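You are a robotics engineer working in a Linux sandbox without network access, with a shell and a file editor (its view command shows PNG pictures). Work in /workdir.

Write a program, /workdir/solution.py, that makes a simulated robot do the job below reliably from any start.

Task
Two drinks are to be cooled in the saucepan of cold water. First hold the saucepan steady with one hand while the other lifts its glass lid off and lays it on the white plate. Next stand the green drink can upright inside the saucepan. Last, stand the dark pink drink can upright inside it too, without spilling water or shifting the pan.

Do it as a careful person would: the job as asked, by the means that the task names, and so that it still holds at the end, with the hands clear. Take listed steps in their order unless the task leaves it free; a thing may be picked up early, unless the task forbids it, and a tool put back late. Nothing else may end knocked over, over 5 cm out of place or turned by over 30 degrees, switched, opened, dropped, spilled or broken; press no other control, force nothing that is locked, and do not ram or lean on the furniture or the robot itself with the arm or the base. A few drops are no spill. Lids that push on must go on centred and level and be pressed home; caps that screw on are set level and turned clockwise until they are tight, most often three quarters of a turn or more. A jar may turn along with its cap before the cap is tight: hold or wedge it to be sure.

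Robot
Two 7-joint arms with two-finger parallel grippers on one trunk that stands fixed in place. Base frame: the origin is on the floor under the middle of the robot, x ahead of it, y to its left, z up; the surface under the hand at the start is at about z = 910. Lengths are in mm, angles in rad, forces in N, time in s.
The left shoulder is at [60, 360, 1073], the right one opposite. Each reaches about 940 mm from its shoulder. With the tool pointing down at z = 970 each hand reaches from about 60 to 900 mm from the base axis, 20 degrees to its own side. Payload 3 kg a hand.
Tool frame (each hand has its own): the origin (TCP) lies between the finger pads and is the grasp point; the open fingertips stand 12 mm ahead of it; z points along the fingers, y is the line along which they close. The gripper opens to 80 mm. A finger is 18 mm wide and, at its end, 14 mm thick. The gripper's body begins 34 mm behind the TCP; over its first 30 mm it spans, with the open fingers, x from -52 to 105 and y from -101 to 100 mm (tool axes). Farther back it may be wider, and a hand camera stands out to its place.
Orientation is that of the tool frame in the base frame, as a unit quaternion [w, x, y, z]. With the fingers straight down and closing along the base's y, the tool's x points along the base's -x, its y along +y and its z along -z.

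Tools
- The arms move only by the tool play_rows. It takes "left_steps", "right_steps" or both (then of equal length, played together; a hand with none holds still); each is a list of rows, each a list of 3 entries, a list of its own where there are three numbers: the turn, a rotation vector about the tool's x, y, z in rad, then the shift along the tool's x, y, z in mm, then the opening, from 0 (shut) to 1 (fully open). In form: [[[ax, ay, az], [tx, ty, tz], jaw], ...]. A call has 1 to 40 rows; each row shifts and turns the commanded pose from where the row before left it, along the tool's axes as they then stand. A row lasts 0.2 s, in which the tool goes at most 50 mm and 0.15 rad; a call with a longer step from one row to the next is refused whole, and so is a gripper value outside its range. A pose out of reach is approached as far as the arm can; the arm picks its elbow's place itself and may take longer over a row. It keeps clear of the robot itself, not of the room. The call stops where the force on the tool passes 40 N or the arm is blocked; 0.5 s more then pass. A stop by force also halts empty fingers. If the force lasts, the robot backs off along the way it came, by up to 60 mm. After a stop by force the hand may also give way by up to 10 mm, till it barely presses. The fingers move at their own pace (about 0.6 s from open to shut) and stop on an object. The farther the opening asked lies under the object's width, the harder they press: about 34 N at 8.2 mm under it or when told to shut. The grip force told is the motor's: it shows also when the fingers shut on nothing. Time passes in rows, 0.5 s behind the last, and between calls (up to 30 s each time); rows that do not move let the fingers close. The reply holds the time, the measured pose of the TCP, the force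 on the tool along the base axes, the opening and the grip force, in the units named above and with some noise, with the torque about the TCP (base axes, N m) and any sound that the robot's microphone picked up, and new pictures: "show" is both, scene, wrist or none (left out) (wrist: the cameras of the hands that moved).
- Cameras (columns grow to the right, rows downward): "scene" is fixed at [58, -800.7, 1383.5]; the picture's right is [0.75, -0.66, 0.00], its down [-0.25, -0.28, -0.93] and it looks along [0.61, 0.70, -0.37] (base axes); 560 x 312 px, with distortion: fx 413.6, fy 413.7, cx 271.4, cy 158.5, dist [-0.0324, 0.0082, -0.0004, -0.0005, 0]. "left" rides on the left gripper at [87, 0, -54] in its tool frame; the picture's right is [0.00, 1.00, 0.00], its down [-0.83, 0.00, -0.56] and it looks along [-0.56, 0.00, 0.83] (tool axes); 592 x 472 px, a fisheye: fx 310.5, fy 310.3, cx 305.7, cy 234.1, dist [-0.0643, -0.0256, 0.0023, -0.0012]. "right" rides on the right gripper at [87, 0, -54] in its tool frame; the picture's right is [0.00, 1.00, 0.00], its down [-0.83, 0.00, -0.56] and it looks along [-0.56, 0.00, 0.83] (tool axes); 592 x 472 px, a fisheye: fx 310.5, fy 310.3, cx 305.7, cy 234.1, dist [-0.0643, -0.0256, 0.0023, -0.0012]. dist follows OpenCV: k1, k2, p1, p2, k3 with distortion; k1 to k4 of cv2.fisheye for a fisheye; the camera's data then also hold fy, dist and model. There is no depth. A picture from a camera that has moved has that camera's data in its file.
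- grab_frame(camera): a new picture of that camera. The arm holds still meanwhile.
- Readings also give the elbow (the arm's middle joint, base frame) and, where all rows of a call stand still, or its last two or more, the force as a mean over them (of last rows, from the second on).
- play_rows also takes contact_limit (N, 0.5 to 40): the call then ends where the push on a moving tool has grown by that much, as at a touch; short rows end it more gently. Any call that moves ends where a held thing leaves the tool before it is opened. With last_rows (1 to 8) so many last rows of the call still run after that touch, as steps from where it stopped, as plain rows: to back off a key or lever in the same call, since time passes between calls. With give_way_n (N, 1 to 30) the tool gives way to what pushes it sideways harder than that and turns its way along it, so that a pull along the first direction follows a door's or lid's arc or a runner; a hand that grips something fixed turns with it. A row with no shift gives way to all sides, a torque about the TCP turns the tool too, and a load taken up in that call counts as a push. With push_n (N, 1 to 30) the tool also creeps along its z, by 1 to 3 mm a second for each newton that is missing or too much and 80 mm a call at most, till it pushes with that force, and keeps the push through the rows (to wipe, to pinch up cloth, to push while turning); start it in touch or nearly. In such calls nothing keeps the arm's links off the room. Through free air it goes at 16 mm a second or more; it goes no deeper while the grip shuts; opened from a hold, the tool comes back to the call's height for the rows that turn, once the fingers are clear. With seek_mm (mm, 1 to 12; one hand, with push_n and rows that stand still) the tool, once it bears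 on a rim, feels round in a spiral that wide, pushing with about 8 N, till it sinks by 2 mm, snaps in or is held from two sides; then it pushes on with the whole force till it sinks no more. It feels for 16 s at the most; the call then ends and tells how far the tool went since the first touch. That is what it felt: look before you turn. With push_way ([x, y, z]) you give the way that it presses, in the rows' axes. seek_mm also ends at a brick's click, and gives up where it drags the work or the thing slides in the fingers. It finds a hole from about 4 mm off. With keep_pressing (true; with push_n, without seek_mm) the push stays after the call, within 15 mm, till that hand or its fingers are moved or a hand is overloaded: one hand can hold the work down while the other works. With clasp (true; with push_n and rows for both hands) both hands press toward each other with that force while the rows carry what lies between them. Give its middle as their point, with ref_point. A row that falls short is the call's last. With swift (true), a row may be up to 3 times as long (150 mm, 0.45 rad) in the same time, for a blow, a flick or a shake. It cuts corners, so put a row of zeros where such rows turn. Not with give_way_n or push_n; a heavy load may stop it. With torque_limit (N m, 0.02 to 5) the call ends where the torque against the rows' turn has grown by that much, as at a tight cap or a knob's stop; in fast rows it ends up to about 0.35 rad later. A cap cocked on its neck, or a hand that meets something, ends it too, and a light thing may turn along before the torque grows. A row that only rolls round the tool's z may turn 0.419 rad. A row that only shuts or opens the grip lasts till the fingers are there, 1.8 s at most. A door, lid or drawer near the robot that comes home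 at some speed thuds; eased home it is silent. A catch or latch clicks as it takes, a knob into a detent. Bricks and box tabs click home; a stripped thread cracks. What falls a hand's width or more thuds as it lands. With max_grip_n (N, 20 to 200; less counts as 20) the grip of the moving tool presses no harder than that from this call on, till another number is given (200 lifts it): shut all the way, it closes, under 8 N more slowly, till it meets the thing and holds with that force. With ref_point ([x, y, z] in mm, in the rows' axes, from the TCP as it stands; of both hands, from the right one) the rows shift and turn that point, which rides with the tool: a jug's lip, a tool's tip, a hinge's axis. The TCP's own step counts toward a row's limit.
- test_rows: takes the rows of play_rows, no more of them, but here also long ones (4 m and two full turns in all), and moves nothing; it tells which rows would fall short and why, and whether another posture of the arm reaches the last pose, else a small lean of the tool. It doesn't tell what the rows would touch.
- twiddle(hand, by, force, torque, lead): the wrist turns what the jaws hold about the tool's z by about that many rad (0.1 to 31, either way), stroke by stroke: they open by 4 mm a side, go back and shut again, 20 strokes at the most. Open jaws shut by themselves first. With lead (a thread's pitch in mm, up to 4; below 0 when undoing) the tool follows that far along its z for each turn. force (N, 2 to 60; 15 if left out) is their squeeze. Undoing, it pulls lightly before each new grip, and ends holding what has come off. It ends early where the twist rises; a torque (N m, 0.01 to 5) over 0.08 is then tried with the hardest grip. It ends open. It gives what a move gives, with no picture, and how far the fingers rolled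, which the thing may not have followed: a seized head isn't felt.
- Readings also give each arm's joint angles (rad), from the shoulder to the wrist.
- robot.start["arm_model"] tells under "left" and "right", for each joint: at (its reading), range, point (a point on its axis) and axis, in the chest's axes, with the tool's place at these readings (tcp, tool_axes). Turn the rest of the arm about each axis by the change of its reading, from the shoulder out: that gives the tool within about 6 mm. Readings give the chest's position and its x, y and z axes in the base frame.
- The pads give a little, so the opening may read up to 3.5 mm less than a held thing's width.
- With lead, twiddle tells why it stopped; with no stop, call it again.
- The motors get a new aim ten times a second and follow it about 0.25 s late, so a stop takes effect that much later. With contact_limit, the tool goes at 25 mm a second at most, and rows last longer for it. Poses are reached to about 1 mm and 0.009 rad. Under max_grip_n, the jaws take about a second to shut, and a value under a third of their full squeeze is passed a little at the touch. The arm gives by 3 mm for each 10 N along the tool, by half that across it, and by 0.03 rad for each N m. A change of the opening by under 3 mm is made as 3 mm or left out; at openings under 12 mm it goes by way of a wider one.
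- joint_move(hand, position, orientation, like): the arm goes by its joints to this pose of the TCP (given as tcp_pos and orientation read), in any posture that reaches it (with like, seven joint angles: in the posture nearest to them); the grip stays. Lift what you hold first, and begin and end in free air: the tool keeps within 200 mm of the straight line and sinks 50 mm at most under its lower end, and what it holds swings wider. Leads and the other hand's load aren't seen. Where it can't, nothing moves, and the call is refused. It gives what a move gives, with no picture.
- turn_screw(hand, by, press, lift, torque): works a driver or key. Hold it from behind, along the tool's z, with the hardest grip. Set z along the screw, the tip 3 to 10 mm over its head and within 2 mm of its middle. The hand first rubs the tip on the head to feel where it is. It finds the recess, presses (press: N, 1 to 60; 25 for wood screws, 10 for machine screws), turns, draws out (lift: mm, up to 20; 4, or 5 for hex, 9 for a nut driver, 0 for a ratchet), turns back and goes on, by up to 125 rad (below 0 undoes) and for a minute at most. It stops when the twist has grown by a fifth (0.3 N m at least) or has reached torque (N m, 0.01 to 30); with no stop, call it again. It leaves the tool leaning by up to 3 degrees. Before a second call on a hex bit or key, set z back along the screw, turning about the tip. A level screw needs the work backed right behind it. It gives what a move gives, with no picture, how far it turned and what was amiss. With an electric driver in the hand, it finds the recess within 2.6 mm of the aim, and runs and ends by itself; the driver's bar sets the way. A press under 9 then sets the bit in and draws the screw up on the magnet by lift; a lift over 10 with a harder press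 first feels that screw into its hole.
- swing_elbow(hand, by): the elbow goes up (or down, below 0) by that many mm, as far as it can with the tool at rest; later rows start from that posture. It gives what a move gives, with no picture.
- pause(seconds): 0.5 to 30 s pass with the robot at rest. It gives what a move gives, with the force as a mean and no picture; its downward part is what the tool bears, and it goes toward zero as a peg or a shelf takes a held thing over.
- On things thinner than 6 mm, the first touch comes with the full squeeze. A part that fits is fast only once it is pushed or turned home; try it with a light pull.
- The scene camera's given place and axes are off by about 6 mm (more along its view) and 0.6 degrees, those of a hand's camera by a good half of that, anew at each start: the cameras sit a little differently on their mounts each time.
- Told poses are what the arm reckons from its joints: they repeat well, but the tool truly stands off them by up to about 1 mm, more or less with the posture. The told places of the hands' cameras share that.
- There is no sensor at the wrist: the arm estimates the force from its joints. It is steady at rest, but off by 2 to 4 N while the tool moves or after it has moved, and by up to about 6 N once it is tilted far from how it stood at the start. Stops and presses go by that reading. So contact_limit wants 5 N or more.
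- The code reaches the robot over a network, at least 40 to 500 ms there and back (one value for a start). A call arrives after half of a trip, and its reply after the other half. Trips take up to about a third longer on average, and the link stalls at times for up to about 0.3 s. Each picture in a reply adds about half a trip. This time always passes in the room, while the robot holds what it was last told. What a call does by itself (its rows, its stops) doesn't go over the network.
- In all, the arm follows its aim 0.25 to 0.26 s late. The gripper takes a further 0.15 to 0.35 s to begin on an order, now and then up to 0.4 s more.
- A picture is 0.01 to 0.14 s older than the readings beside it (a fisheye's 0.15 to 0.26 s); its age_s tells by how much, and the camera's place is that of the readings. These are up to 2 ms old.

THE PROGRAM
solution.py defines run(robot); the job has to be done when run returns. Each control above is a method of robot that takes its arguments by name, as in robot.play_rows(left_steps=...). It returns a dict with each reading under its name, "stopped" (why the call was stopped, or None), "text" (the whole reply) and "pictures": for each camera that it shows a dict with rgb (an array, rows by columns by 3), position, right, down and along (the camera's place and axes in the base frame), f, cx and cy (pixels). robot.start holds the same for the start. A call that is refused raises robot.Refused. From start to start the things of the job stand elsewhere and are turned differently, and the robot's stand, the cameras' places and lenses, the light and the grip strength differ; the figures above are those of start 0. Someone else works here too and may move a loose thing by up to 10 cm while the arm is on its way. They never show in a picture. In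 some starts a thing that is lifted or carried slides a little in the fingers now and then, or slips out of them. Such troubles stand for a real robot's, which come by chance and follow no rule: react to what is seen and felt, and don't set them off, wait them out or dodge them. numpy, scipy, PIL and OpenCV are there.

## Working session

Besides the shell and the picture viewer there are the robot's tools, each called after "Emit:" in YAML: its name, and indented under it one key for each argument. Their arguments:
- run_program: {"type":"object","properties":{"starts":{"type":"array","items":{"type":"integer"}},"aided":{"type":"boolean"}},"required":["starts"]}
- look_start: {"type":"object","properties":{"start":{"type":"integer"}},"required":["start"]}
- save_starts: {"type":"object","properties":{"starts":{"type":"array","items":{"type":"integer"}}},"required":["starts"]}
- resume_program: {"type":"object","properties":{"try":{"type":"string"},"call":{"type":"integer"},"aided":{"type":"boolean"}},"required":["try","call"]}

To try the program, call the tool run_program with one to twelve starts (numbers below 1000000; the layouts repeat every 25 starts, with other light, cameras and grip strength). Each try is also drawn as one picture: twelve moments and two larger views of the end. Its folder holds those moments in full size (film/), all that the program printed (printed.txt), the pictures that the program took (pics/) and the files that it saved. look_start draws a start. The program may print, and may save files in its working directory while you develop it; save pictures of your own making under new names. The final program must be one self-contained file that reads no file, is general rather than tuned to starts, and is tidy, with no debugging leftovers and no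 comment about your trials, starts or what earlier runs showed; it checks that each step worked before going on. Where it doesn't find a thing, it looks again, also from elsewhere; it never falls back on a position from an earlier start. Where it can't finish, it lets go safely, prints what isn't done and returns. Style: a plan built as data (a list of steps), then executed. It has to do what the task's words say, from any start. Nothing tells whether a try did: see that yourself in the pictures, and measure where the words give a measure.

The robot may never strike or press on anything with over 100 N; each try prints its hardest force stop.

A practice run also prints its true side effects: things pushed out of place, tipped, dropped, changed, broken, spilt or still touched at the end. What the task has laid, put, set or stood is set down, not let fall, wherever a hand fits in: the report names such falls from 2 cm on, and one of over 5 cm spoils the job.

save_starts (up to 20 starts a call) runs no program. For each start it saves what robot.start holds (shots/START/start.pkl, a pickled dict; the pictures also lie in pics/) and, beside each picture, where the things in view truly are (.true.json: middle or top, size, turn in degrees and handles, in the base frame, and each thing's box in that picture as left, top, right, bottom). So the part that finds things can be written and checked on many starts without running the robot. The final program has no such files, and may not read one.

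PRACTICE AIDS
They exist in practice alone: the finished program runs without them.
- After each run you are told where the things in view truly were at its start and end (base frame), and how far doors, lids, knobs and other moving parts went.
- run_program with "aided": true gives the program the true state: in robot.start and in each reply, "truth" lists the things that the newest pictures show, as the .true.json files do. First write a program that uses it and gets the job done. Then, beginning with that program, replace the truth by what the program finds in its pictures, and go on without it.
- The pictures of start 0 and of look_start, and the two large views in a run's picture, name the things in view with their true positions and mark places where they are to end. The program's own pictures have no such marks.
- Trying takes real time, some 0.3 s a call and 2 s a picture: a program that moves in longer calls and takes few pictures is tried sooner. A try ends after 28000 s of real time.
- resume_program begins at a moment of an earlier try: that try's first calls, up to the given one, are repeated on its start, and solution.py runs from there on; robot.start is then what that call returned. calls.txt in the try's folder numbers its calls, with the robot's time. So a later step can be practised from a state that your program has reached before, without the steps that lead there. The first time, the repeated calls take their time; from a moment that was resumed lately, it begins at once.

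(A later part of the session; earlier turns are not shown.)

```bash
cd /workdir && cat src/d_plan.py
```

```text
# ---------------------------------------------------------------- planning

TAKE = ("hover", "near", "grasp")
CARRY = ("raised", "aloft", "via", "above")
LEAVE = ("down", "off", "away")
MIN_GAP, MIN_ARM_GAP = 5.0, 16.0
LID_GRIP = 46.0  # the TCP's height over the foot of the held lid


@dataclass
class Motion:
    """One way for a hand to take a thing and, for a transfer, to put it elsewhere."""
    side: str
    name: str
    cost: float
    poses: dict  # name of a waypoint: (position, axes)
    entry: np.ndarray  # the posture at the "hover" waypoint
    track: np.ndarray  # postures along the whole motion, the one at the grasp first
    origin: Thing  # where it expects the thing
    choice: int = 0  # which of the thing's places it goes to
    place: np.ndarray = None  # where the thing's foot ends

    def through(self, *keys):
        return [self.poses[key] for key in keys if key in self.poses]

    def shift(self, keys, by):
        for key in set(keys) & set(self.poses):
            self.poses[key] = (self.poses[key][0] + by, self.poses[key][1])


def shortfall(gap, wanted):
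    return np.maximum(0, 1 - gap / wanted)


def headroom(world, balls):
    """How far an arm keeps over anything that may stand on the counter."""
    return (box_gap(-60 - world.depth(balls), balls[..., 2] - FREE_Z) - Arm.RADII)[..., Arm.LINK > 1].min(-1)


def in_free_air(world, balls):
    return (headroom(world, balls) > 0) & (world.arm_gap(balls) > 12)


def approach(arm, postures, grasp):
    """The waypoints close before a grasp pose and, in free air, above it."""
    position, axes = grasp
    near, far = position - 70 * axes[..., 2], position - 110 * axes[..., 2]
    hang = position[:, 2] - (arm.balls(postures)[..., 2] - Arm.RADII)[:, Arm.LINK >= 5].min(1)
    return (near, axes), (at_height(far, np.maximum(FREE_Z + 25 + hang, FREE_Z + 100)), axes)


def select(poses, keep):
    return {name: (position[keep], axes[keep]) for name, (position, axes) in poses.items()}


def reachable(arm, poses, limit, rng):
    """Indices of samples that the arm can grasp and that lie within its length, and its postures there."""
    keep = np.flatnonzero(np.all([arm.may_reach(pose) for pose in poses.values()], 0))[:limit]
    postures, reached = arm.postures_at(select(poses, keep)["grasp"], rng)
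    return keep[reached], postures[reached]


def rate_motions(world, arm, name, poses, postures, costs, ends):
    """Add the ways in and out to sampled waypoints, follow them, and return the sound motions, best first."""
    if not len(postures):
        return []
    poses["near"], poses["hover"] = approach(arm, postures, poses["grasp"])
    if "down" in poses:
        end, axes = poses["down"]
        poses["off"] = (end - 25 * axes[..., 2] + 30 * UP, axes)
        poses["away"] = (at_height(end - 80 * axes[..., 2], poses["hover"][0][:, 2]), axes)
    inward, fine = arm.follow(postures, [poses[key] for key in TAKE[::-1]], 3)
    outward, reached = arm.follow(postures, [poses[key] for key in ("grasp",) + CARRY + LEAVE if key in poses])
    keep = np.flatnonzero(fine & reached)
    track = np.concatenate([inward, outward], 1)[keep]
    balls = arm.balls(track)
    gap = world.arm_gap(balls, but=name).min(1)
    coming = balls[:, :inward.shape[1]]
    palm_gap = (world.thing_gap([name], coming) - Arm.RADII)[..., Arm.BODY].min((1, 2))
    sound = (gap > MIN_GAP) & (palm_gap > (0 if name in CANS else MIN_GAP)) & in_free_air(world, coming[:, -1])
    costs = costs[keep] + arm.strain(track) + 3 * shortfall(np.minimum(gap, palm_gap) if name == "pan" else gap, 25)
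    motions = [Motion(arm.side, name, costs[i], select(poses, keep[i]), inward[keep[i], -1], track[i],
                      replace(world.things[name]), *ends[keep[i]]) for i in np.flatnonzero(sound)]
    return sorted(motions, key=lambda motion: motion.cost)


def carried_path(poses):
    """Closely spaced TCP positions (..., m, 3) along the carrying legs of a transfer."""
    corners = [poses[key][0] for key in CARRY]
    return np.concatenate([np.linspace(a, b, 12, axis=-2) for a, b in zip(corners, corners[1:])], -2)


def grip_offsets(name, lean, azimuth):
    """From a thing's foot to the TCP. A can is held as deep as keeps the palm off its rim."""
    if name == "lid":
        return np.tile(LID_GRIP * UP, (len(lean), 1))
    short = 4 * np.sin(lean)
    depth = np.minimum(28, (30 - (CAN_RADIUS - 4.5 - short) * np.sin(lean)) / np.cos(lean))
    return (CAN_HEIGHT - depth)[:, None] * UP - short[:, None] * heading(azimuth)


def plan_transfers(world, arm, name, rng, count=40000):
    """Ways for one hand to carry the lid or a can, upright, to where it belongs."""
    choices = rng.integers(len(world.places_for(name)), size=count)
    foot, places = world.things[name].foot, world.places_for(name)[choices]
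    lean = np.maximum(0, rng.uniform(-0.15, 1.15, count))
    flipped = rng.random(count) < 0.25
    azimuths = [bearing(point - arm.shoulder) + rng.normal(0, 1, count) * rng.choice([0.15, 0.8], count)
                for point in (foot, places)]
    first, last = (tool_axes(azimuth, lean, np.pi * flipped) for azimuth in azimuths)
    start, end = foot + grip_offsets(name, lean, azimuths[0]), places + grip_offsets(name, lean, azimuths[1])
    grip = (start - foot)[:, 2]

    clear = COUNTER_Z + PAN_HEIGHT + 15 + LOADS[name][2] + grip
    extra = rng.choice([0, 0, 45, 90, 150], count)
    detour = rng.choice([0, 0, 1], count) * rng.uniform(-220, 220, count)
    inboard = rng.choice([0, 110], count) * np.sin(lean)
    aloft = at_height(start - inboard[:, None] * heading(azimuths[0]), clear + extra)
    above = at_height(end, clear + extra * rng.integers(2, size=count))
    via = at_height((aloft + above) / 2, clear + extra) + detour[:, None] * heading(bearing(end - start) + np.pi / 2)
    poses = {"grasp": (start, first), "raised": (start + 28 * UP, first), "aloft": (aloft, first),
             "via": (via, between((aloft, first), (above, last), 0.5)[1]), "above": (above, last), "down": (end, last)}
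    costs = 1.2 * lean ** 2 + 0.5 * flipped + extra / 200 + np.abs(detour) / 400

    keep, postures = reachable(arm, poses, 1500, rng)
    feet = carried_path(select(poses, keep)) - grip[keep, None, None] * UP
    strides = np.linalg.norm(np.diff(feet, axis=1), axis=-1)
    costs[keep] += (strides * shortfall(world.load_gap(name, feet[:, 1:], berth=15), 14)).sum(1) / 50
    passes = world.load_gap(name, feet).min(1) > MIN_GAP
    keep, postures = keep[passes], postures[passes]
    ends = list(zip(choices[keep], places[keep]))
    return rate_motions(world, arm, name, select(poses, keep), postures, costs[keep], ends)


def plan_holds(world, arm, rng, count=20000):
    """Ways for one hand to grip the pan's handle, from above or slanted round it."""
    pan = world.things["pan"]
    reach = rng.uniform(135, 225, count)
    lean = rng.uniform(-1.0, 1.0, count)
    slant = rng.choice([0, 1, 1], count) * rng.uniform(-1.1, 1.1, count)
    flipped = rng.random(count) < 0.5
    position = pan.foot + reach[:, None] * heading(pan.yaw) + handle_height(reach)[:, None] * UP
    axes = turned(heading(pan.yaw), slant) @ tool_axes(np.full(count, pan.yaw + np.pi), lean, np.pi * flipped)
    costs = 0.5 * lean ** 2 + 2.0 * np.abs(slant) + np.abs(reach - 190) / 100
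    poses = {"grasp": (position, axes)}
    keep, postures = reachable(arm, poses, 3000, rng)
    return rate_motions(world, arm, "pan", select(poses, keep), postures, costs[keep], [()] * len(keep))


def plan_rightings(world, arm, name, rng, count=40000):
    """Ways for one hand to tip a fallen can upright where it lies or, at a cost, to draw it nearer."""
    can = world.things[name]
    tips = rng.random(count) < 0.7
    lean = rng.uniform(0.5, 1.5, count)
    slant, skew, spin = rng.uniform(-1, 1, (3, count)) * rng.choice([0.2, 1], (3, count)) * [[0.25], [0.3], [1.8]]
    yaw = can.yaw + np.pi * rng.integers(2, size=count) * ~tips
    grip = (grip_offsets(name, lean, slant) - CAN_HEIGHT / 2 * UP)[..., None]
    middle = can.foot + ((can_axes(yaw) - can_axes(yaw + skew)) @ grip)[..., 0]  # once the fingers have squared it
    homeward = heading(bearing(arm.shoulder - can.foot) + rng.uniform(-1.2, 1.2, count))
    shift = np.where(tips[:, None], rng.uniform(-38, 38, (count, 1)) * heading(yaw),
                     rng.uniform(20, 150, (count, 1)) * homeward)

    def stage(share, lift):
        rise = tips * share * np.pi / 2
        axes = can_axes(yaw + skew + spin * share ** 2, rise)
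        height = COUNTER_Z + lift + CAN_RADIUS * np.cos(rise) + CAN_HEIGHT / 2 * np.sin(rise)
        centre = at_height(middle + share * shift, height)
        spine = centre + np.array([-40, 0, 40])[:, None, None] * axes[..., 2]
        return (centre + (axes @ grip)[..., 0], axes @ tool_axes(slant, lean)), spine

    stages, spines = zip(*map(stage, (0, 0.2, 0.45, 0.75, 1, 1), (0, 3, 3, 3, 5, 0)))
    poses, spines = dict(zip(("grasp", *CARRY, "down"), stages)), np.concatenate(spines)
    room = np.minimum(world.thing_gap(world.others(name), spines), world.inland(spines)) - CAN_RADIUS
    reach = level_distance(middle + shift, arm.shoulder)
    outward = np.cos(can.yaw + skew + spin - bearing(can.foot - arm.shoulder))  # crosswise, it is easiest to tip
    costs = 3 * np.abs(slant) + 4 * np.abs(skew) + 5 * shortfall(room[-3:].min(0), 40)
    costs += np.where(tips, 0.5 * np.abs(spin), 10 + np.abs(reach - 550) / 40 + 3 * np.abs(outward + 0.3))
    passes = room.min(0) > np.minimum(MIN_GAP, room[:3].min(0) - 1)
    usable = np.flatnonzero(passes & (world.sideways(middle + shift) < 15))
    keep, postures = reachable(arm, select(poses, usable), 4000, rng)
    keep = usable[keep]
    places = at_height(middle + shift, COUNTER_Z)[keep]
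    return rate_motions(world, arm, name, select(poses, keep), postures, costs[keep], [(0, place) for place in places])


def best_pair(arm, transfers, held, hold_costs, bound=np.inf):
    """The cheapest (cost, index of a hold, transfer of the lid) that keep apart, if under a bound."""
    best = None
    for transfer in transfers:
        alive = np.flatnonzero(hold_costs + transfer.cost < bound)
        gap = np.full(len(alive), np.inf)
        path = np.vstack([carried_path(transfer.poses)[::2],
                          np.linspace(transfer.poses["above"][0], transfer.poses["down"][0], 6)])
        obstacles = [(balls, Arm.RADII) for balls in arm.balls(transfer.track)]
        for balls, radii in obstacles + [balls_of("lid", foot) for foot in path - LID_GRIP * UP]:
            gap = np.minimum(gap, ball_gap(held[alive], Arm.RADII, balls, radii))
            costs = hold_costs[alive] + transfer.cost + 10 * shortfall(gap, 55) ** 2
            keep = (gap > MIN_ARM_GAP) & (costs < bound)
            alive, gap, costs = alive[keep], gap[keep], costs[keep]
            if not len(alive):
                break
        else:
            bound = costs.min()
            best = (bound, alive[costs.argmin()], transfer)
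    return best


def plan_uncovering(world, arms, rng):
    """The best hold on the handle and transfer of the lid; more are drawn where room is tight."""
    best, bound = None, np.inf
    for draw, side in enumerate(SIDES * 4):
        if draw >= len(SIDES) and bound < 3.5:
            break
        holder = arms[OTHER[side]]
        transfers = plan_transfers(world, arms[side], "lid", rng)
        holds = plan_holds(world, holder, rng) if transfers else []
        if holds:
            held = holder.balls(np.array([hold.track[0] for hold in holds]))
            pair = best_pair(arms[side], transfers, held, np.array([hold.cost for hold in holds]), bound)
            if pair:
                bound, best = pair[0], (holds[pair[1]], pair[2])
    if best is None:
        raise Trouble("the hands cannot reach the handle, the lid and the plate together")
    return best


def plan_move(world, arms, name, rng):
    """The best motion of either hand with a thing; a can leaves a good place for the other can."""
    def by_either_hand(scene, thing):
        planner = plan_rightings if scene.things[thing].fallen else plan_transfers
        return sorted((motion for arm in arms.values() for motion in planner(scene, arm, thing, rng)),
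                      key=lambda motion: motion.cost)

    def cost_of_both(motion):
        sequels = by_either_hand(world.supposing(name, Thing(motion.place)), MATE[name])
        return motion.cost + (sequels[0].cost if sequels else 20)

    by_place = {}
    for motion in by_either_hand(world, name):
        by_place.setdefault(motion.choice, motion)
    choices = list(by_place.values())[:5]
    if not choices:
        raise Trouble(f"neither hand has a way to move the {name}")
    return min(choices, key=cost_of_both) if len(choices) > 1 else choices[0]


def plan_route(world, arm, start, goal, other_balls, rng):
    """Postures that lead an arm through free air to a goal."""
    def gaps(postures):
        balls = arm.balls(postures)
        return np.minimum.reduce([headroom(world, balls) + 15, world.arm_gap(balls),
                                  ball_gap(balls, Arm.RADII, other_balls, Arm.RADII) - 10])

    wanted = min(25, gaps(np.array([start, goal])).min() - 3)

    def clear(route):
        return all(gaps(np.linspace(a, b, 3 + int(np.abs(b - a).max() / 0.05))).min() > wanted
                   for a, b in zip(route, route[1:]))

    if clear([start, goal]):
        return [start, goal]
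    for spread in np.linspace(0.1, 0.9, 1500):
        shares = np.sort(rng.random(rng.integers(1, 3)))[:, None]
        stops = start + shares * (goal - start) + rng.normal(0, spread, (len(shares), 7))
        stops = np.clip(stops, arm.low + 0.15, arm.high - 0.15)
        if gaps(stops).min() > wanted and clear([start, *stops, goal]):
            return [start, *stops, goal]
    raise Trouble(f"the {arm.side} arm has no free way")


def plan_retreat(world, arm, posture, other_balls, rng, count=300):
    """Two poses that take an empty hand back and up into free air with the most room round it."""
    position, axes = arm.pose(posture)
    back = rng.uniform(0, 100, (count, 1)) * axes[:, 2]
    first = position - back + rng.uniform(0, 60, (count, 1)) * UP
    second = at_height(first - back / 2 + rng.normal(0, 25, (count, 3)), FREE_Z + rng.uniform(90, 200, count))
    poses = [(np.broadcast_to(point, (count, 3)), np.tile(axes, (count, 1, 1))) for point in (position, first, second)]
    track, reached = arm.follow(np.tile(posture, (count, 1)), poses, 6)
    balls = arm.balls(track)
    gaps = np.minimum(world.arm_gap(balls), ball_gap(balls, Arm.RADII, other_balls, Arm.RADII) - MIN_GAP)
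    pinch = np.maximum(0, np.minimum(gaps[:, 0], 20) - gaps.min(1))
    best = (pinch + shortfall(gaps, 25).mean(1) + 8 * ~reached + 3 * ~in_free_air(world, balls[:, -1])).argmin()
    return (first[best], axes), (second[best], axes)


def plan_lookout(world, arm, posture, point, other_balls, rng, count=1000):
    """A posture in free air, well clear of some balls, from which the camera sees a point."""
    spot = point + rng.uniform(0, 600, count)[:, None] * heading(rng.uniform(-np.pi, np.pi, count))
    spot = at_height(spot, COUNTER_Z + rng.uniform(340, 470, count))
    away = level_distance(spot, point)
    azimuth = bearing(point - spot + 120 * heading(bearing(spot - arm.shoulder)))
    lean = np.clip(np.arctan2(away, 400) - 0.4 + rng.normal(0, 0.1, count), 0, 0.7)
    postures, keep = arm.postures_at((spot, tool_axes(azimuth, lean)), rng)
    balls = arm.balls(postures)
    keep &= in_free_air(world, balls) & (world.arm_gap(balls) > 60) & (spot[:, 0] > arm.shoulder[0] + 200)
    costs = np.abs(away - 90) / 150 + 0.3 * np.abs(postures - posture).max(1) + np.abs(postures[:, 2])
    costs += arm.strain(postures[:, None])
    for index in np.flatnonzero(keep)[np.argsort(costs[keep])]:
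        if ball_gap(balls[index], Arm.RADII, other_balls, np.resize(Arm.RADII, len(other_balls))) > 90:
            return postures[index]
    raise Trouble(f"the {arm.side} arm has nowhere to look from")
```

```bash
cd /workdir && cat src/e_vision.py
```

```text
# ---------------------------------------------------------------- pictures

def blurred(image, sigma):
    return cv2.GaussianBlur(image, (0, 0), sigma)


def edge_field(rgb):
    """Edges as vectors at twice their normal's angle, whose length nears 1 with their contrast."""
    image = blurred(np.sqrt(np.float32(rgb) + 6), 0.9)
    across, down = (cv2.Sobel(image, cv2.CV_32F, dx, 1 - dx, scale=1 / 8) for dx in (1, 0))
    field = np.stack([(across ** 2 - down ** 2).mean(-1), 2 * (across * down).mean(-1)], -1)
    contrast = np.sqrt((across ** 2 + down ** 2).mean(-1, keepdims=True)) + 1e-6
    return field / (contrast * (contrast + 0.35))


def tint_maps(rgb):
    """For each telling colour, how much each pixel speaks for (1) or against (-1) it."""
    image = blurred(np.float32(rgb), 1.0) + 6
    red, green, blue = np.moveaxis(np.log(image), -1, 0)
    lit = green > np.log(14)
    light, warmth = green - np.median(green[lit]), max(0, np.median((green - blue)[lit]))

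    def all_over(*margins):
        return np.clip(np.minimum.reduce(margins) / 0.12, 0, 1)

    lime = all_over(green - red - 0.05, green - blue - 0.1)
    berry = all_over(red - green - 0.2, blue - green + warmth + 0.08)
    return {"green": lime - berry, "pink": berry - lime, "toward green": green - red, "toward pink": red - green,
            "floor": all_over(red - green - 0.25, green - blue - 0.05),
            "white": np.clip(2 * light - 0.5, -1, 1), "black": np.clip(-2 * light - 0.5, -1, 1)}


class View:
    """A hand camera's picture, ready to be compared with outlines."""

    FIELD = 1.05  # the lens sees this far off its axis

    def __init__(self, picture, tool):
        self.camera, self.tool = picture, tool
        self.eye = np.array(picture["position"], float)
        self.axes = np.array([picture[key] for key in ("right", "down", "along")], float).T
        self.field, self.spread_fields = edge_field(picture["rgb"]), {}
        self.tints = tint_maps(picture["rgb"])
        self.free = np.zeros(self.field.shape[:2], np.float32)  # 1 where the robot hides nothing
        self.free[3:-45, 3:-3] = 1

    def pixel_size(self, point):
        return np.linalg.norm(self.eye - point) / self.camera["f"]

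    def edges(self, grain):
        """The edges, spread over so many pixels, less the texture round them."""
        sigma = np.ceil(2 * grain) / 2
        if sigma not in self.spread_fields:
            spread = blurred(self.field, sigma) - 0.5 * blurred(self.field, 2 + 2.5 * sigma)
            self.spread_fields[sigma] = spread * np.float32(np.hypot(1, sigma / 2.5))
        return self.spread_fields[sigma]

    def project(self, points):
        """Pixel coordinates; points outside the lens's field land far outside the picture."""
        x, y, z = np.moveaxis(np.float32((points - self.eye) @ self.axes), -1, 0)
        f, fy, cx, cy, terms = (np.float32(self.camera[key]) for key in ("f", "fy", "cx", "cy", "dist"))
        off_axis = np.hypot(x, y) + 1e-6
        angle = np.arctan2(off_axis, z)
        radius = np.where(angle < self.FIELD, angle + angle ** 3 * np.polyval(terms[::-1], angle ** 2), 3)
        return np.float32(np.stack([f * radius * x / off_axis + cx, fy * radius * y / off_axis + cy], -1))

    def hide(self, polygon):
        cv2.fillPoly(self.free, [np.int32(self.project(polygon))], 0)

    def hide_gripper(self, width):
        finger = np.array([(68, -30), (68, -22), (56, -5), (56, 11), (31, 11), (31, -28)], float)
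        half = np.vstack([(0, -70), (130, -70), (130, -30), finger - [(JAW_SPAN - width) / 2, 0]])
        corners = np.insert(np.vstack([half, half[::-1] * [-1, 1]]), 0, 9, axis=1)
        position, axes = self.tool
        self.hide(position + np.linspace(corners[:-1], corners[1:], 8, axis=1).reshape(-1, 3) @ axes.T)

    def hide_balls(self, centres, radii):
        for centre, radius in zip(centres, radii):
            ray = centre - self.eye
            if ray @ self.axes[:, 2] > radius:
                first = unit(np.cross(ray, self.axes[:, 0]))
                plane = [first, unit(np.cross(ray, first)), ray]
                self.hide(centre + radius * heading(np.arange(12) * np.pi / 6) @ plane)

    def read(self, image, pixels):
        return cv2.remap(image, pixels, None, cv2.INTER_LINEAR)

    def match(self, points, tangents, grain):
        """How well edges run through points (n, m, 3) along tangents, and whether each is in view."""
        pixels = self.project(points)
        u, v = np.moveaxis(unit(self.project(points + tangents) - pixels), -1, 0)
        field, seen = self.read(self.edges(grain), pixels), self.read(self.free, pixels)
        return seen * (field[..., 0] * (v * v - u * u) - field[..., 1] * 2 * u * v), seen

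    def tint(self, name, points):
        """The mean of a tint over points (n, m, 3); hidden ones count as nought."""
        return self.read(self.tints[name] * self.free, self.project(points)).mean(1)


# Edges of a fully open finger, in tool axes.
FINGER_EDGES = np.array([((9, 48.6, 8), (9, 48.6, -6)), ((9, 54, 8), (9, 54, -6)), ((9, 53, 8.5), (9, 39, 8.5)),
                         ((9, 55.4, -7), (9, 66.2, -22.5)), ((9, 66.2, -23), (9, 66.2, -31)),
                         ((9, 48, -6.5), (-9, 48, -6.2))])


def camera_offset(view):
    """How far a hand's camera sits from its told place, in tool axes, to judge by the open fingers."""
    edges = np.vstack([FINGER_EDGES, FINGER_EDGES * [1, -1, 1]])
    points = np.linspace(edges[:, 0], edges[:, 1], 6).reshape(-1, 3)
    tangents = np.tile(unit(edges[:, 1] - edges[:, 0]), (6, 1))
    position, axes = view.tool
    best = np.zeros(3)
    for step, count in ((0.8, 15), (0.15, 5)):
        offsets = best + step * lattice(*[range(-count, count + 1)] * 3)
        match, _ = view.match(position + (points - offsets[:, None]) @ axes.T, tangents @ axes.T, 0.5)
        best = offsets[match.sum(1).argmax()]
    return best


# ---------------------------------------------------------------- finding things
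# A shape judges states, rows of (x, y, z, yaw), in a view. For each it returns the evidence
# that it stands there, and the share of it that the view would show. "free" marks
# the parts of a state that a fit may change.

STATE_SCALE = np.array([1, 1, 1, 180])  # mm for each unit of a state
DOUBT = 0.3  # the share of a shape that every score counts as not matched


@dataclass
class Round:
    """The shape of a thing that is round about an axis. All pairs are (radius, height)."""
    sure: float  # the score from which it counts as found
    rings: tuple  # circles that show all round
    arcs: tuple = ()  # circles that show on the side that faces the camera
    wall: tuple = ()  # points of the contour of its wall
    skin: tuple = ()  # circles on which its tint shows
    tint: str = ""
    dots: int = 20  # points to a ring
    free: tuple = (1, 1, 0, 0)

    @staticmethod
    def circles(states, eye, pairs, shares, facing):
        """Points, tangents and weights at shares of half of each circle, or of its facing side."""
        feet = states[:, None, :3]
        radius, height = np.repeat(pairs, len(shares), 0).T
        extent = np.arccos(radius / np.maximum(radius, level_distance(feet, eye))) if facing else np.pi
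        outward = heading(bearing(eye - feet) + extent * np.tile(shares, len(pairs)))
        return feet + radius[:, None] * outward + height[:, None] * UP, np.cross(UP, outward), np.minimum(1, extent)

    def judge(self, view, states, grain):
        evidence, shown, count = 0, 0, 0
        for pairs, shares in ((self.rings, np.linspace(-1, 1, self.dots, endpoint=False)),
                              (self.arcs, np.linspace(-0.8, 0.8, 7)), (self.wall, (-1, 1))):
            if pairs:
                points, tangents, weights = self.circles(states, view.eye, pairs, shares, pairs is not self.rings)
                match, seen = view.match(points, UP if pairs is self.wall else tangents, grain)
                evidence, shown = evidence + (weights * match).sum(1), shown + (weights * seen).sum(1)
                count += seen.shape[1]
        evidence, shown = evidence / count, shown / count
        if self.skin:
            points = self.circles(states, view.eye, self.skin, np.linspace(-0.85, 0.85, 7), bool(self.wall))[0]
            tinted = shown * np.tanh(5 * view.tint(self.tint, points))
            evidence += 0.15 * tinted
            if self.wall:  # a can has its own tint, not the other's, and none of it beyond its wall
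                halo = self.circles(states, view.eye, np.add(self.skin, (4, 0)), (-1, 1), True)[0]
                evidence += 0.2 * np.minimum(0, tinted) - 0.25 * np.maximum(0, view.tint(self.tint, halo))
        return evidence, shown


class Fallen:
    """The shape of a can on its side."""
    LINES = ((22, -0.5), (28.6, 10.7), (29, 18.7), (29, 105.5), (29, 115.3), (24.8, 126.3), (24, 128.6), (24, 133.8))
    NECK = np.array([(26.3, 123), (24.5, 127.5), (23.8, 132)])  # a tinted band between bare metal
    sure, free = 0.23, (1, 1, 0, 1)

    def __init__(self, name):
        wall = tuple((CAN_RADIUS, height) for height in np.linspace(14, 116, 24))
        self.upright = Round(self.sure, (), self.LINES, wall, wall[2:-1:4], name.split()[0])

    @staticmethod
    def as_if_upright(view, states):
        """The view from the frame of each can, in which that can stands at the origin."""
        axes = can_axes(states[:, 3])
        bottom = (states[:, :3] + CAN_RADIUS * UP - CAN_HEIGHT / 2 * axes[..., 2])[:, None]
        back = np.swapaxes(axes, 1, 2)
        return SimpleNamespace(
            eye=(view.eye - bottom) @ axes,
            match=lambda points, ways, grain: view.match(bottom + points @ back, np.atleast_2d(ways) @ back, grain),
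            tint=lambda name, points: view.tint(name, bottom + points @ back))

    def judge(self, view, states, grain):
        return self.upright.judge(self.as_if_upright(view, states), np.zeros_like(states), grain)

    def band(self, view, state):
        """How clearly the band on the neck shows, if the top is where the state has it."""
        view = self.as_if_upright(view, state[None])

        def tint_at(circle):
            points = Round.circles(np.zeros((1, 4)), view.eye, [circle], np.linspace(-0.8, 0.8, 15), True)[0]
            return view.tint("toward " + self.upright.tint, points)[0]

        return max(np.dot([tint_at(circle) for circle in self.NECK + (0, error)], (-0.5, 1, -0.5))
                   for error in np.linspace(-2, 2, 9))


class Handle:
    """The shape of the pan's handle: a flat bar with round sides."""
    sure, free = 0.19, (0, 0, 0, 1)

    def judge(self, view, states, grain):
        reach = np.linspace(112, HANDLE_END - 12, 20)[:, None]
        along, across = heading(states[:, None, 3]), heading(states[:, None, 3] + np.pi / 2)
        spine = states[:, None, :3] + reach * along + handle_height(reach) * UP
        normal = np.cross(along, unit(view.eye - spine))
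        wide, thick = 7 + reach / 55, 5.0
        section = unit(np.stack([wide[:, 0] * (normal * across).sum(-1), thick * normal[..., 2]], -1))
        contour = wide * section[..., :1] * across + thick * section[..., 1:] * UP
        match, seen = view.match(np.hstack([spine + contour, spine - contour]), along, grain)
        broadside = np.tile(np.clip(3 * np.linalg.norm(normal, axis=-1) - 0.9, 0, 1), 2)
        return (broadside * match).mean(1), (broadside * seen).mean(1)


class Counter:
    """The shape of the counter: a state is a point of its front edge and the way to the wall."""
    LINES = ((0, 0, 1.0), (WALL_DEPTH, 0, 0.4), (580, 242, 0.3), (580, 268, 0.3))  # depth, height, weight
    sure, free = 0.24, (1, 1, 0, 1)

    def judge(self, view, states, grain):
        inward, along = heading(states[:, None, 3]), heading(states[:, None, 3] + np.pi / 2)
        abreast = ((view.eye - states[:, None, :3]) * along).sum(-1, keepdims=True)
        edge = states[:, None, :3] + (abreast + np.linspace(-400, 400, 30)[:, None]) * along
        evidence = 0.3 * (view.tint("floor", edge - 25 * inward) - 2 * view.tint("floor", edge + 25 * inward))
        shown = 0
        for depth, height, weight in self.LINES:
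            match, seen = view.match(edge + depth * inward + height * UP, along, 3 if depth else grain)
            evidence, shown = evidence + weight * match.mean(1), shown + weight * seen.mean(1)
        return evidence, shown


def can_shape(name, lowest):
    """The shape of a can, without what lies under a height."""
    arcs = tuple(arc for arc in ((28, 116.5), (29, 19), (27.5, 7)) if arc[1] > lowest)
    wall = tuple((CAN_RADIUS, height) for height in np.linspace(lowest + 14, 116, 12))
    return Round(0.30, ((24.3, 134.5),), arcs, wall, wall[1:-1:2], name.split()[0])


SHAPES = {
    "plate": Round(0.34, ((99.5, 20.5),), skin=((85, 17), (50, 8)), tint="white", dots=48),
    "lid": Round(0.27, ((82, 14), (90, 10.5), (20.3, 56.5)), ((19, 48), (12, 32)), skin=((12, 57),), tint="black"),
    "pan": Round(0.18, ((88.5, 91.5), (83.5, 88)), ((85, 5),), tuple((87, height) for height in range(15, 85, 15))),
    **{name: can_shape(name, 0) for name in CANS}}
CANS_IN_PAN = {name: can_shape(name, 70) for name in CANS}
STRAY_LID = replace(SHAPES["lid"], free=(1, 1, 1, 0))  # it may have come to rest on something


class Fit(NamedTuple):
    state: np.ndarray
    score: float
    shown: float  # how many times over the views show the shape
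    blur: float  # about the mm that a pixel spans on the counter there; more for faint edges


def overall(evidence, shown):
    """A score from several views: little that is shown makes for little certainty."""
    return np.sum(evidence, 0) / (np.sum(shown, 0) + DOUBT)


def refine(view, shape, state):
    """The state nearby that fits one view best, its evidence, the share shown, and its blur."""
    pixel = view.pixel_size(state[:3] + 60 * UP)
    steps = max(pixel, 0.8) / STATE_SCALE
    for scale, count in ((1.2, 5), (0.35, 2)):
        spans = [range(-count * free, count * free + 1) for free in shape.free]
        states = state + scale * steps * lattice(*spans)
        evidence, shown = shape.judge(view, states, 0.55 / pixel)
        best = overall([evidence], [shown]).argmax()
        state = states[best]
    steepness = max(unit(view.eye - state[:3])[2], 0.05)
    return state, evidence[best], shown[best], pixel / steepness * shape.sure / max(evidence[best], 1e-3)


def fit(views, shape, states):
    """The best of some states, refined."""
    grains = [max(2.5, 2.2 / view.pixel_size(states[:, :3].mean(0) + 60 * UP)) for view in views]
    scores = np.concatenate([overall(*zip(*[shape.judge(view, part, grain) for view, grain in zip(views, grains)]))
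                             for part in np.array_split(states, 1 + len(states) // 2000)])
    fits = []
    for _ in range(min(5, len(states))):
        peak = states[scores.argmax()]
        scores[np.linalg.norm((states - peak) * STATE_SCALE, axis=1) < 12] = -1
        refined, evidence, shown, blurs = zip(*[refine(view, shape, peak) for view in views])
        fits.append(Fit(np.average(refined, 0, np.power(blurs, -3)), overall(evidence, shown), sum(shown),
                        max(min(blurs), 0.8)))
    return max(fits, key=lambda found: found.score)


def states_round(point, reach, step=5, yaws=(0,)):
    """States on a level grid within some reach of a point."""
    span = np.arange(-reach, reach + 1, step)
    offsets = lattice(span, span, [0], yaws)
    return np.append(point, 0) + offsets[np.hypot(*offsets.T[:2]) <= reach]


def fallen_states(point, reach):
    return states_round(at_height(point, COUNTER_Z), reach, 8, np.arange(0, np.pi, 0.16))


def refit(views, shape, state, elsewhere, blur=np.inf):
    """Where views show a thing now: still in its state, or clearly elsewhere; None if neither.

    A state that a sharper look has given is kept unless the thing has plainly left it.
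    """
    found, best = fit(views, shape, state[None]), fit(views, shape, elsewhere)
    unseen = DOUBT / (found.shown + DOUBT)
    if best.score > max(found.score + unseen * shape.sure + 0.04, shape.sure):
        found = best
    elif found.score < np.clip(best.score - 0.02, 0.6 * shape.sure, 0.8 * shape.sure):
        return None
    left = level_distance(found.state, state) > 10 * found.blur
    if found.score > shape.sure and (left or found.blur < 1.35 * blur):
        return found if left else found._replace(blur=min(blur, found.blur))
    return found._replace(state=state, blur=blur)


def track(world, views, name):
    """Follow a thing that rests near where it was last seen; returns whether the views show it."""
    thing = world.things[name]
    shape, elsewhere = SHAPES[name], states_round(thing.foot, 120)
    if thing.fallen:
        shape, elsewhere = Fallen(name), fallen_states(thing.foot, 120)
    elif name in CANS and world.in_pan(name):
        shape = CANS_IN_PAN[name]
    elif name == "lid" and not (world.covered() or world.lid_on_plate()):
        shape = STRAY_LID
    found = not thing.lost and refit(views, shape, np.append(thing.foot, thing.yaw), elsewhere, thing.blur)
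    if found:
        thing.foot, thing.blur = found.state[:3], found.blur
    if found and thing.fallen:
        either_way = found.state + lattice([0], [0], [0], [0, np.pi])
        thing.yaw = max(either_way, key=lambda state: sum(shape.band(view, state) for view in views))[3]
    return bool(found)


def track_handle(pan, views):
    """Follow the way that the pan's handle points; returns whether the views show it."""
    all_round = lattice(*pan.foot[:, None], np.arange(-np.pi, np.pi, 0.015))
    found = refit(views, Handle(), np.append(pan.foot, pan.yaw), all_round)
    if found:
        pan.yaw = found.state[3]
    return bool(found)


def seek(world, views, name):
    """Search for a thing wherever and however it might rest; returns whether it was found."""
    known = world.things.get(name)
    everywhere = lattice(np.arange(160, 1100, 7), np.arange(-850, 850, 7), [COUNTER_Z], [0])
    options = [(SHAPES[name], everywhere + [0, 0, LID_SEAT * (name == "lid"), 0])]
    if known and name == "lid":
        options = [(SHAPES[name], states_round(world.things["pan"].foot + LID_SEAT * UP, 150)),
                   (SHAPES[name], states_round(world.places_for(name)[0], 20)), (STRAY_LID, everywhere + [0, 0, 6, 0])]
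    elif known and name in CANS:
        options += [(CANS_IN_PAN[name], states_round(world.things["pan"].foot + PAN_FLOOR * UP, 55)),
                    (Fallen(name), fallen_states(known.foot, 450))]
    if known:
        options = [(shape, states[world.inland(states[:, :3]) > 0]) for shape, states in options]
    fits = [(fit(views, shape, states), shape) for shape, states in options]
    found, shape = max(fits, key=lambda pair: pair[0].score - 0.03 * isinstance(pair[1], Fallen))
    if found.score < shape.sure or found.blur > 5:
        return False
    yaw = known.yaw if name == "pan" else found.state[3]
    world.things[name] = Thing(found.state[:3], yaw, fallen=isinstance(shape, Fallen))
    return True


def find_counter(world, views):
    """Find the front edge of the counter that the things stand on; returns whether it was found."""
    edges, yaws = lattice(np.arange(0, 800, 6), np.arange(-1.6, 1.6, 0.015)).T
    depths = heading(yaws) @ np.transpose([thing.foot for thing in world.things.values()]) - edges[:, None]
    states = np.column_stack([edges[:, None] * heading(yaws) + COUNTER_Z * UP, yaws])
    state, score, _, _ = fit(views, Counter(), states[(depths.min(1) > 25) & (depths.max(1) < WALL_DEPTH - 15)])
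    if score > Counter.sure:
        world.inward, world.edge = heading(state[3]), state[:3] @ heading(state[3])
    return score > Counter.sure


def unrolled(view, name, foot):
    """The level streaks on a can's label or the lid's knob: two rows to a mm, from the foot up."""
    radius, top = (KNOB_RADIUS - 3, KNOB_TOP) if name == "lid" else (CAN_RADIUS, CAN_HEIGHT)
    outward = heading(bearing(view.eye - foot) + np.linspace(-0.9, 0.9, 48))
    points = foot + np.arange(-10, top + 5, 0.5)[:, None, None] * UP + radius * outward
    patch = view.read(np.log(np.float32(view.camera["rgb"]) + 10), view.project(points))
    return np.tanh(30 * np.gradient(cv2.GaussianBlur(patch, (0, 0), sigmaX=2, sigmaY=1.5), axis=0))


def slide_between(before, after):
    """How far a held thing has slid down between two unrolled pictures; nought if they don't tell."""
    first = int(0.48 * len(before))
    likeness = cv2.matchTemplate(after, before[first:-14], cv2.TM_CCOEFF_NORMED)[:, 0]
    return min(28, (first - likeness.argmax()) / 2) if likeness.max() > 0.42 else 0
```

```bash
cd /workdir && cat src/f_hands.py src/g_job.py
```

```text
# ---------------------------------------------------------------- moving the hands

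class Hands:
    """Turns poses into the robot's calls and keeps its newest readings."""

    ROW_TIME = 0.2

    def __init__(self, robot):
        self.robot = robot
        self.readings = robot.start
        self.opening = {side: JAW_SPAN for side in SIDES}

    def pose(self, side):
        w, x, y, z = self.readings[f"{side}_orientation"]
        return np.array(self.readings[f"{side}_tcp_pos"], float), Rotation.from_quat([x, y, z, w]).as_matrix()

    def posture(self, side):
        return np.array(self.readings[f"{side}_joint angles"], float)

    def width(self, side):
        return self.readings[f"{side}_width"]

    def row(self, side, turn=(0, 0, 0), shift=(0, 0, 0)):
        return [list(map(float, turn)), list(map(float, shift)), self.opening[side] / JAW_SPAN]

    def pictures(self):
        """Pictures from both hands, taken at rest since they last moved."""
        if not self.readings.get("pictures"):
            self.readings = self.robot.play_rows(left_steps=[self.row("left")], right_steps=[self.row("right")],
                                                 show="wrist")
        return {side: self.readings["pictures"][side] for side in SIDES}

    def play(self, side, rows, **options):
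        """Play rows, 40 to a call; returns why the robot stopped, or None."""
        for first in range(0, len(rows), 40):
            self.readings = self.robot.play_rows(**{f"{side}_steps": rows[first:first + 40]}, **options)
            if self.readings["stopped"]:
                return self.readings["stopped"].split(";")[0]
        return None

    def move(self, side, poses, speed, **options):
        """Go in straight, eased legs through poses; returns why the robot stopped, or None."""
        rows, start = [], self.pose(side)
        for end in poses:
            turn = np.linalg.norm(turn_between(start[1], end[1]))
            count = 1 + int(max(np.linalg.norm(end[0] - start[0]) / (speed * self.ROW_TIME), turn / 0.09))
            shares = np.arange(1, count + 1) / count
            last = start
            for share in shares - 0.08 * np.sin(2 * np.pi * shares):
                now = between(start, end, share)
                rows.append(self.row(side, turn_between(last[1], now[1]) @ last[1], (now[0] - last[0]) @ last[1]))
                last = now
            start = end
        return self.play(side, rows, **options)

    def go(self, side, poses, speed=140.0, **options):
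        """Move through poses and make sure that the last one was reached."""
        stopped = self.move(side, poses, speed, **options)
        if stopped or np.linalg.norm(self.pose(side)[0] - poses[-1][0]) > 6:
            raise Trouble(f"the {side} hand was held up: {stopped or 'it fell short'}")

    def grip(self, side, opening, **options):
        """Open or shut the fingers and return how far apart they end."""
        self.opening[side] = float(min(opening, JAW_SPAN))
        self.play(side, [self.row(side)] * 3, **options)
        return self.width(side)

    def swing(self, side, pose, posture):
        """Go to a pose by the joints; returns False if the robot refuses that."""
        x, y, z, w = Rotation.from_matrix(pose[1]).as_quat().tolist()
        try:
            self.readings = self.robot.joint_move(hand=side, position=pose[0].tolist(),
                                                  orientation=[w, x, y, z], like=posture.tolist())
        except self.robot.Refused:
            return False
        if self.readings["stopped"]:
            raise Trouble(f"the {side} arm was stopped: {self.readings['stopped']}")
        return True

    def lower(self, side, pose):
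        """Lower a load by feel till it stands, as it should at about the given pose."""
        def height():
            return self.pose(side)[0][2] - pose[0][2]

        if height() > 14:
            self.move(side, [lifted(pose, 14)], 25, contact_limit=7)
        for _ in range(4):
            before = height()
            stopped = self.move(side, [lifted(pose, -20)], 7, contact_limit=6)
            if height() < 5 or before - height() < 4:
                break
        if not stopped or height() > 35:
            raise Trouble("the load did not come to stand where it should")


# ---------------------------------------------------------------- the job

# The openings between which the fingers have a good grip on a thing.
GRIP_WIDTHS = {"pan": (14, 29), "lid": (36, 43), **dict.fromkeys(CANS, (55, 61))}


class Job:
    """What the robot can do and check, and what it knows."""

    def __init__(self, robot):
        self.hands = Hands(robot)
        self.arms = {side: Arm(side, robot.start) for side in SIDES}
        self.world = World()
        self.rng = np.random.default_rng(0)
        self.held = {}  # side: name of the thing in that hand
        self.offsets = {side: camera_offset(View(picture, self.hands.pose(side)))
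                        for side, picture in self.hands.pictures().items()}

    # Looking

    def view(self, side):
        view = View(self.hands.pictures()[side], self.hands.pose(side))
        view.eye += view.tool[1] @ self.offsets[side]
        view.hide_gripper(self.hands.width(side))
        view.hide_balls(self.balls(OTHER[side]), Arm.RADII)
        return view

    def views(self):
        return [self.view(side) for side in SIDES]

    def look(self, load_balls=((), ())):
        """Update the places of all things that no hand holds; returns the names of those in sight."""
        world, views = self.world, self.views()
        for view in views:
            view.hide_balls(*load_balls)
        loose = world.others(*self.held.values())
        sighted = {name for name in loose if not (name == "pan" and world.covered()) and track(world, views, name)}
        if "pan" in loose:
            pan, stayed = world.things["pan"], "lid" in sighted and world.apart("pan", "lid") < 6
            if world.covered():
                pan.foot = at_height(world.things["lid"].foot, COUNTER_Z)
            if (track_handle(pan, views) or stayed) and world.covered():
                sighted.add("pan")
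        return sighted

    def find(self, *names):
        """Make sure where some things are, if need be by looking from other places."""
        sighted = self.look()
        for name in names:
            last = self.world.things[name].foot
            sides = sorted(SIDES, key=lambda side: level_distance(self.arms[side].shoulder, last))
            for side, spread in zip(sides * 2, (0, 0, 150, 150)):
                if name not in sighted:
                    self.watch(side, last + spread * heading(self.rng.uniform(-np.pi, np.pi)))
                    sighted |= self.look()
                if name not in sighted and seek(self.world, self.views(), name):
                    sighted |= self.look()
            if name not in sighted:
                raise Trouble(f"the {name} is not to be found")

    def load_foot(self, motion):
        """Where the foot of a carried thing is, if it has not slid in the fingers."""
        (position, axes), (grasp, grasp_axes) = self.hands.pose(motion.side), motion.poses["grasp"]
        return position + axes @ grasp_axes.T @ (motion.origin.foot - grasp)

    def load_picture(self, motion):
        return unrolled(self.view(motion.side), motion.name, self.load_foot(motion))

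    # Moving

    def balls(self, side):
        return self.arms[side].balls(self.hands.posture(side))

    def foresee(self, side, poses, name=None):
        """Make sure that an arm can pass through poses, touching nothing but the named thing."""
        arm = self.arms[side]
        legs = [(position[None], axes[None]) for position, axes in [self.hands.pose(side), *poses]]
        postures, reached = arm.follow(self.hands.posture(side)[None], legs, 6)
        balls = arm.balls(postures[0])
        gaps = np.minimum(self.world.arm_gap(balls, but=name),
                          ball_gap(balls, Arm.RADII, self.balls(OTHER[side]), Arm.RADII) - MIN_ARM_GAP / 2)
        if not reached[0] or gaps.min() < min(0, gaps[0] - 1):
            raise Trouble(f"the way planned for the {side} arm is not free")

    def travel(self, side, goal):
        """Bring an arm through free air to a posture, in pieces that leave no doubt of the way."""
        arm, hands = self.arms[side], self.hands
        route = plan_route(self.world, arm, hands.posture(side), goal, self.balls(OTHER[side]), self.rng)
        for start, end in zip(route, route[1:]):
            for posture in np.linspace(start, end, 2 + int(np.abs(end - start)[:6].max() / 0.9))[1:]:
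                if not hands.swing(side, arm.pose(posture), posture):
                    poses = [arm.pose(step) for step in np.linspace(hands.posture(side), posture, 5)[1:]]
                    self.foresee(side, poses)
                    hands.go(side, poses)

    def watch(self, side, point, other_track=()):
        """Put a hand where its camera sees a point, clear of the other arm and its coming track."""
        other = np.vstack([self.arms[OTHER[side]].balls(posture)
                           for posture in [self.hands.posture(OTHER[side]), *other_track]])
        self.travel(side, plan_lookout(self.world, self.arms[side], self.hands.posture(side), point, other, self.rng))

    def draw_in(self, side):
        """Take a hand up and toward its shoulder, where there is room whatever stands ahead."""
        (position, axes), shoulder = self.hands.pose(side), self.arms[side].shoulder
        reach = max(350, level_distance(position, shoulder) - 110)
        spot = at_height(shoulder + reach * heading(bearing(position - shoulder)), COUNTER_Z + 400)
        self.hands.go(side, [(spot, turned(UP, self.rng.uniform(-0.3, 0.3)) @ axes)])

    # Handling

    def aim(self, motion, leeway):
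        """Look again and shift a motion's grasp onto its thing, by no more than a leeway."""
        thing, origin, grasp = self.world.things[motion.name], motion.origin, motion.poses["grasp"][0]
        if motion.name not in self.look():
            thing.lost = motion.name in LOADS
            raise Trouble(f"the {motion.name} is not where it was")
        shift = thing.foot + turned(UP, thing.yaw - origin.yaw) @ (grasp - origin.foot) - grasp
        if np.linalg.norm(shift) > leeway:
            raise Trouble(f"the {motion.name} has moved")
        motion.shift(TAKE + (CARRY + LEAVE if thing.fallen else CARRY[:2]), shift)
        motion.origin = replace(thing)

    def aim_at_place(self, motion):
        """Shift a transfer's end to where its thing now belongs; returns by how much."""
        places = self.world.places_for(motion.name)
        shift = places[motion.choice % len(places)] - motion.place
        motion.shift(("above",) + LEAVE, shift)
        motion.place = motion.place + shift
        return np.linalg.norm(shift)

    def close_in(self, motion, waypoint, leeway, **options):
        self.aim(motion, leeway)
        self.foresee(motion.side, motion.through(waypoint, "grasp", *CARRY, *LEAVE), motion.name)
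        self.hands.go(motion.side, motion.through(waypoint), **options)

    def take(self, motion):
        """Go to a thing, looking at it again at each stage, and grip it."""
        hands, side, name = self.hands, motion.side, motion.name
        self.travel(side, motion.entry)
        self.close_in(motion, "near", leeway=25, speed=140)
        self.close_in(motion, "grasp", leeway=15, speed=25, contact_limit=9)
        if name in CANS and not motion.origin.fallen:
            self.close_in(motion, "grasp", leeway=7, speed=25)
        hands.grip(side, 0, max_grip_n=20 if name == "pan" else 45)
        self.held[side] = name
        self.world.things[name].lost = name in LOADS
        self.check_grip(motion)

    def check_grip(self, motion):
        least, most = GRIP_WIDTHS[motion.name]
        if not least < self.hands.width(motion.side) < most:
            raise Trouble(f"the grip on the {motion.name} is not sound")

    def carry(self, motion):
        """Carry a gripped thing to its place and let go; on trouble, set it back where it stood."""
        hands, side, name = self.hands, motion.side, motion.name
        gripped, passed, slide = self.load_picture(motion), [], 0
        try:
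            self.aim_at_place(motion)
            feet = carried_path(motion.poses) + motion.origin.foot - motion.poses["grasp"][0]
            if self.world.load_gap(name, feet).min() < 0:
                raise Trouble(f"something stands in the way of the {name}")
            hands.go(side, motion.through("raised"), 25)
            slide = slide_between(gripped, self.load_picture(motion))
            self.check_grip(motion)
            if slide > 8:
                raise Trouble(f"the {name} has slid in the fingers")
            passed += motion.through("raised")
            hands.go(side, motion.through("aloft"), 90)
            self.check_grip(motion)
            passed += motion.through("aloft", "via")
            hands.go(side, motion.through("via", "above"), 130)
            passed += motion.through("above")
            slide = max(slide, slide_between(gripped, self.load_picture(motion)))
            self.line_up(motion, slide)
            passed += motion.through("above")
            hands.lower(side, lifted(motion.poses["down"], slide))
        except Trouble:
            if hands.width(side) > 15:
                hands.move(side, passed[::-1], 90)
                hands.lower(side, lifted(motion.poses["grasp"], slide))
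            raise
        self.world.things[name] = Thing(motion.place)
        self.release(side, motion.through("off", "away"))

    def set_right(self, motion):
        """Tip a gripped can up from its side, or draw it nearer, and let go."""
        self.hands.go(motion.side, motion.through(*CARRY), 40)
        self.hands.lower(motion.side, motion.poses["down"])
        self.world.things[motion.name].foot = motion.place
        self.release(motion.side, motion.through("off", "away"))

    def line_up(self, motion, slide):
        """Look at a carried thing's place once more, and bring the thing right over it."""
        side, name = motion.side, motion.name
        sighted = self.look(balls_of(name, self.load_foot(motion) - slide * UP))
        target = "pan" if name in CANS else "plate"
        if target not in sighted:
            raise Trouble(f"the {target} is not where it was")
        hop = 35 * (self.aim_at_place(motion) > 10 and name in CANS)
        way = [lifted(self.hands.pose(side), hop), lifted(motion.poses["above"], hop), motion.poses["above"]]
        self.foresee(side, way + motion.through(*LEAVE), name)
        self.hands.go(side, way, 90)

    def release(self, side, way):
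        self.hands.grip(side, JAW_SPAN)
        self.held.pop(side, None)
        self.hands.move(side, way, 70)

    def let_go(self):
        """Open both hands and bring them up into free air."""
        for side in sorted(SIDES, key=lambda side: -self.hands.pose(side)[0][2]):
            way = ()
            if not in_free_air(self.world, self.balls(side)):
                way = plan_retreat(self.world, self.arms[side], self.hands.posture(side),
                                   self.balls(OTHER[side]), self.rng)
            self.release(side, way)

    # The steps and their checks

    def survey(self):
        """Look for what is still unknown, from where the hands are and from new places."""
        world, views = self.world, self.views()
        for side in SIDES:
            if world.edge is None:
                self.draw_in(side)
            else:
                abreast = self.arms[side].shoulder + self.rng.uniform(-350, 350) * np.cross(UP, world.inward)
                self.watch(side, abreast + (300 - world.depth(abreast)) * world.inward)
        views += self.views()
        for name in ("lid", "plate", *CANS):
            if name not in world.things:
                seek(world, views, name)
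        if "lid" in world.things:
            pan = Thing(at_height(world.things["lid"].foot, COUNTER_Z))
            if track_handle(pan, views):
                world.things["pan"] = pan
        if len(world.things) > 2:
            find_counter(world, views)

    def knows_all(self):
        return len(self.world.things) == len(SHAPES) and self.world.edge is not None

    def uncover(self):
        """Lay the lid on the plate, with the other hand on the pan's handle if the lid is still on."""
        things = self.world.things
        if not self.world.covered():
            self.move("lid")
            return
        self.find("pan", "plate")
        hold, transfer = plan_uncovering(self.world, self.arms, self.rng)
        self.watch(transfer.side, things["pan"].foot, hold.track)
        self.take(hold)
        self.take(transfer)
        self.check_grip(hold)
        self.carry(transfer)
        self.watch(transfer.side, things["plate"].foot, hold.track)
        self.release(hold.side, hold.through("near", "hover"))

    def lid_on_plate(self):
        self.find("lid")
        return self.world.lid_on_plate()

    def move(self, name):
        """Take a thing to where it belongs, or first right it if it has fallen; the other hand looks on."""
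        motion = plan_move(self.world, self.arms, name, self.rng)
        self.watch(OTHER[motion.side], motion.place, motion.track)
        self.take(motion)
        if motion.origin.fallen:
            self.set_right(motion)
        else:
            self.carry(motion)

    def stands_in_pan(self, name):
        """Whether a can stands upright in the pan and leaves room for the other one."""
        self.find(name, "pan")
        return self.world.in_pan(name) and (self.world.in_pan(MATE[name]) or self.world.apart(name, "pan") > 20)

    def clear_hands(self):
        for side, name in zip(SIDES, sorted(("plate", "pan"), key=lambda name: -self.world.things[name].foot[1])):
            self.watch(side, self.world.things[name].foot)

    def hands_clear(self):
        return all(headroom(self.world, self.balls(side)) > 0 and self.hands.pose(side)[0][2] > FREE_Z + 150
                   for side in SIDES)


@dataclass
class Step:
    words: str
    act: Callable
    check: Callable
    things: tuple = ()


PLAN = [
    Step("find the pan, the plate and the cans", Job.survey, Job.knows_all),
    Step("hold the pan and lay its lid on the plate", Job.uncover, Job.lid_on_plate),
    Step("stand the green can in the pan", Job.move, Job.stands_in_pan, ("green can",)),
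    Step("stand the pink can in the pan", Job.move, Job.stands_in_pan, ("pink can",)),
    Step("take the hands clear", Job.clear_hands, Job.hands_clear),
]
ATTEMPTS = 12


def perform(job, step):
    """Work at a step until its check holds; returns whether it does."""
    for attempt in range(ATTEMPTS + 1):
        try:
            if step.check(job, *step.things):
                return True
            if attempt < ATTEMPTS:
                step.act(job, *step.things)
        except Trouble as trouble:
            print(f"Trying to {step.words}: {trouble}.")
            if job.knows_all():
                job.let_go()
    return False


def run(robot):
    """Execute the plan, then go through it once more to see that all of it still holds."""
    job = Job(robot)
    for _ in range(2):
        for index, step in enumerate(PLAN):
            if not perform(job, step):
                print("Not done: " + "; ".join(rest.words for rest in PLAN[index:]) + ".")
                return
    print("Done: the lid lies on the plate and both cans stand in the pan.")
```

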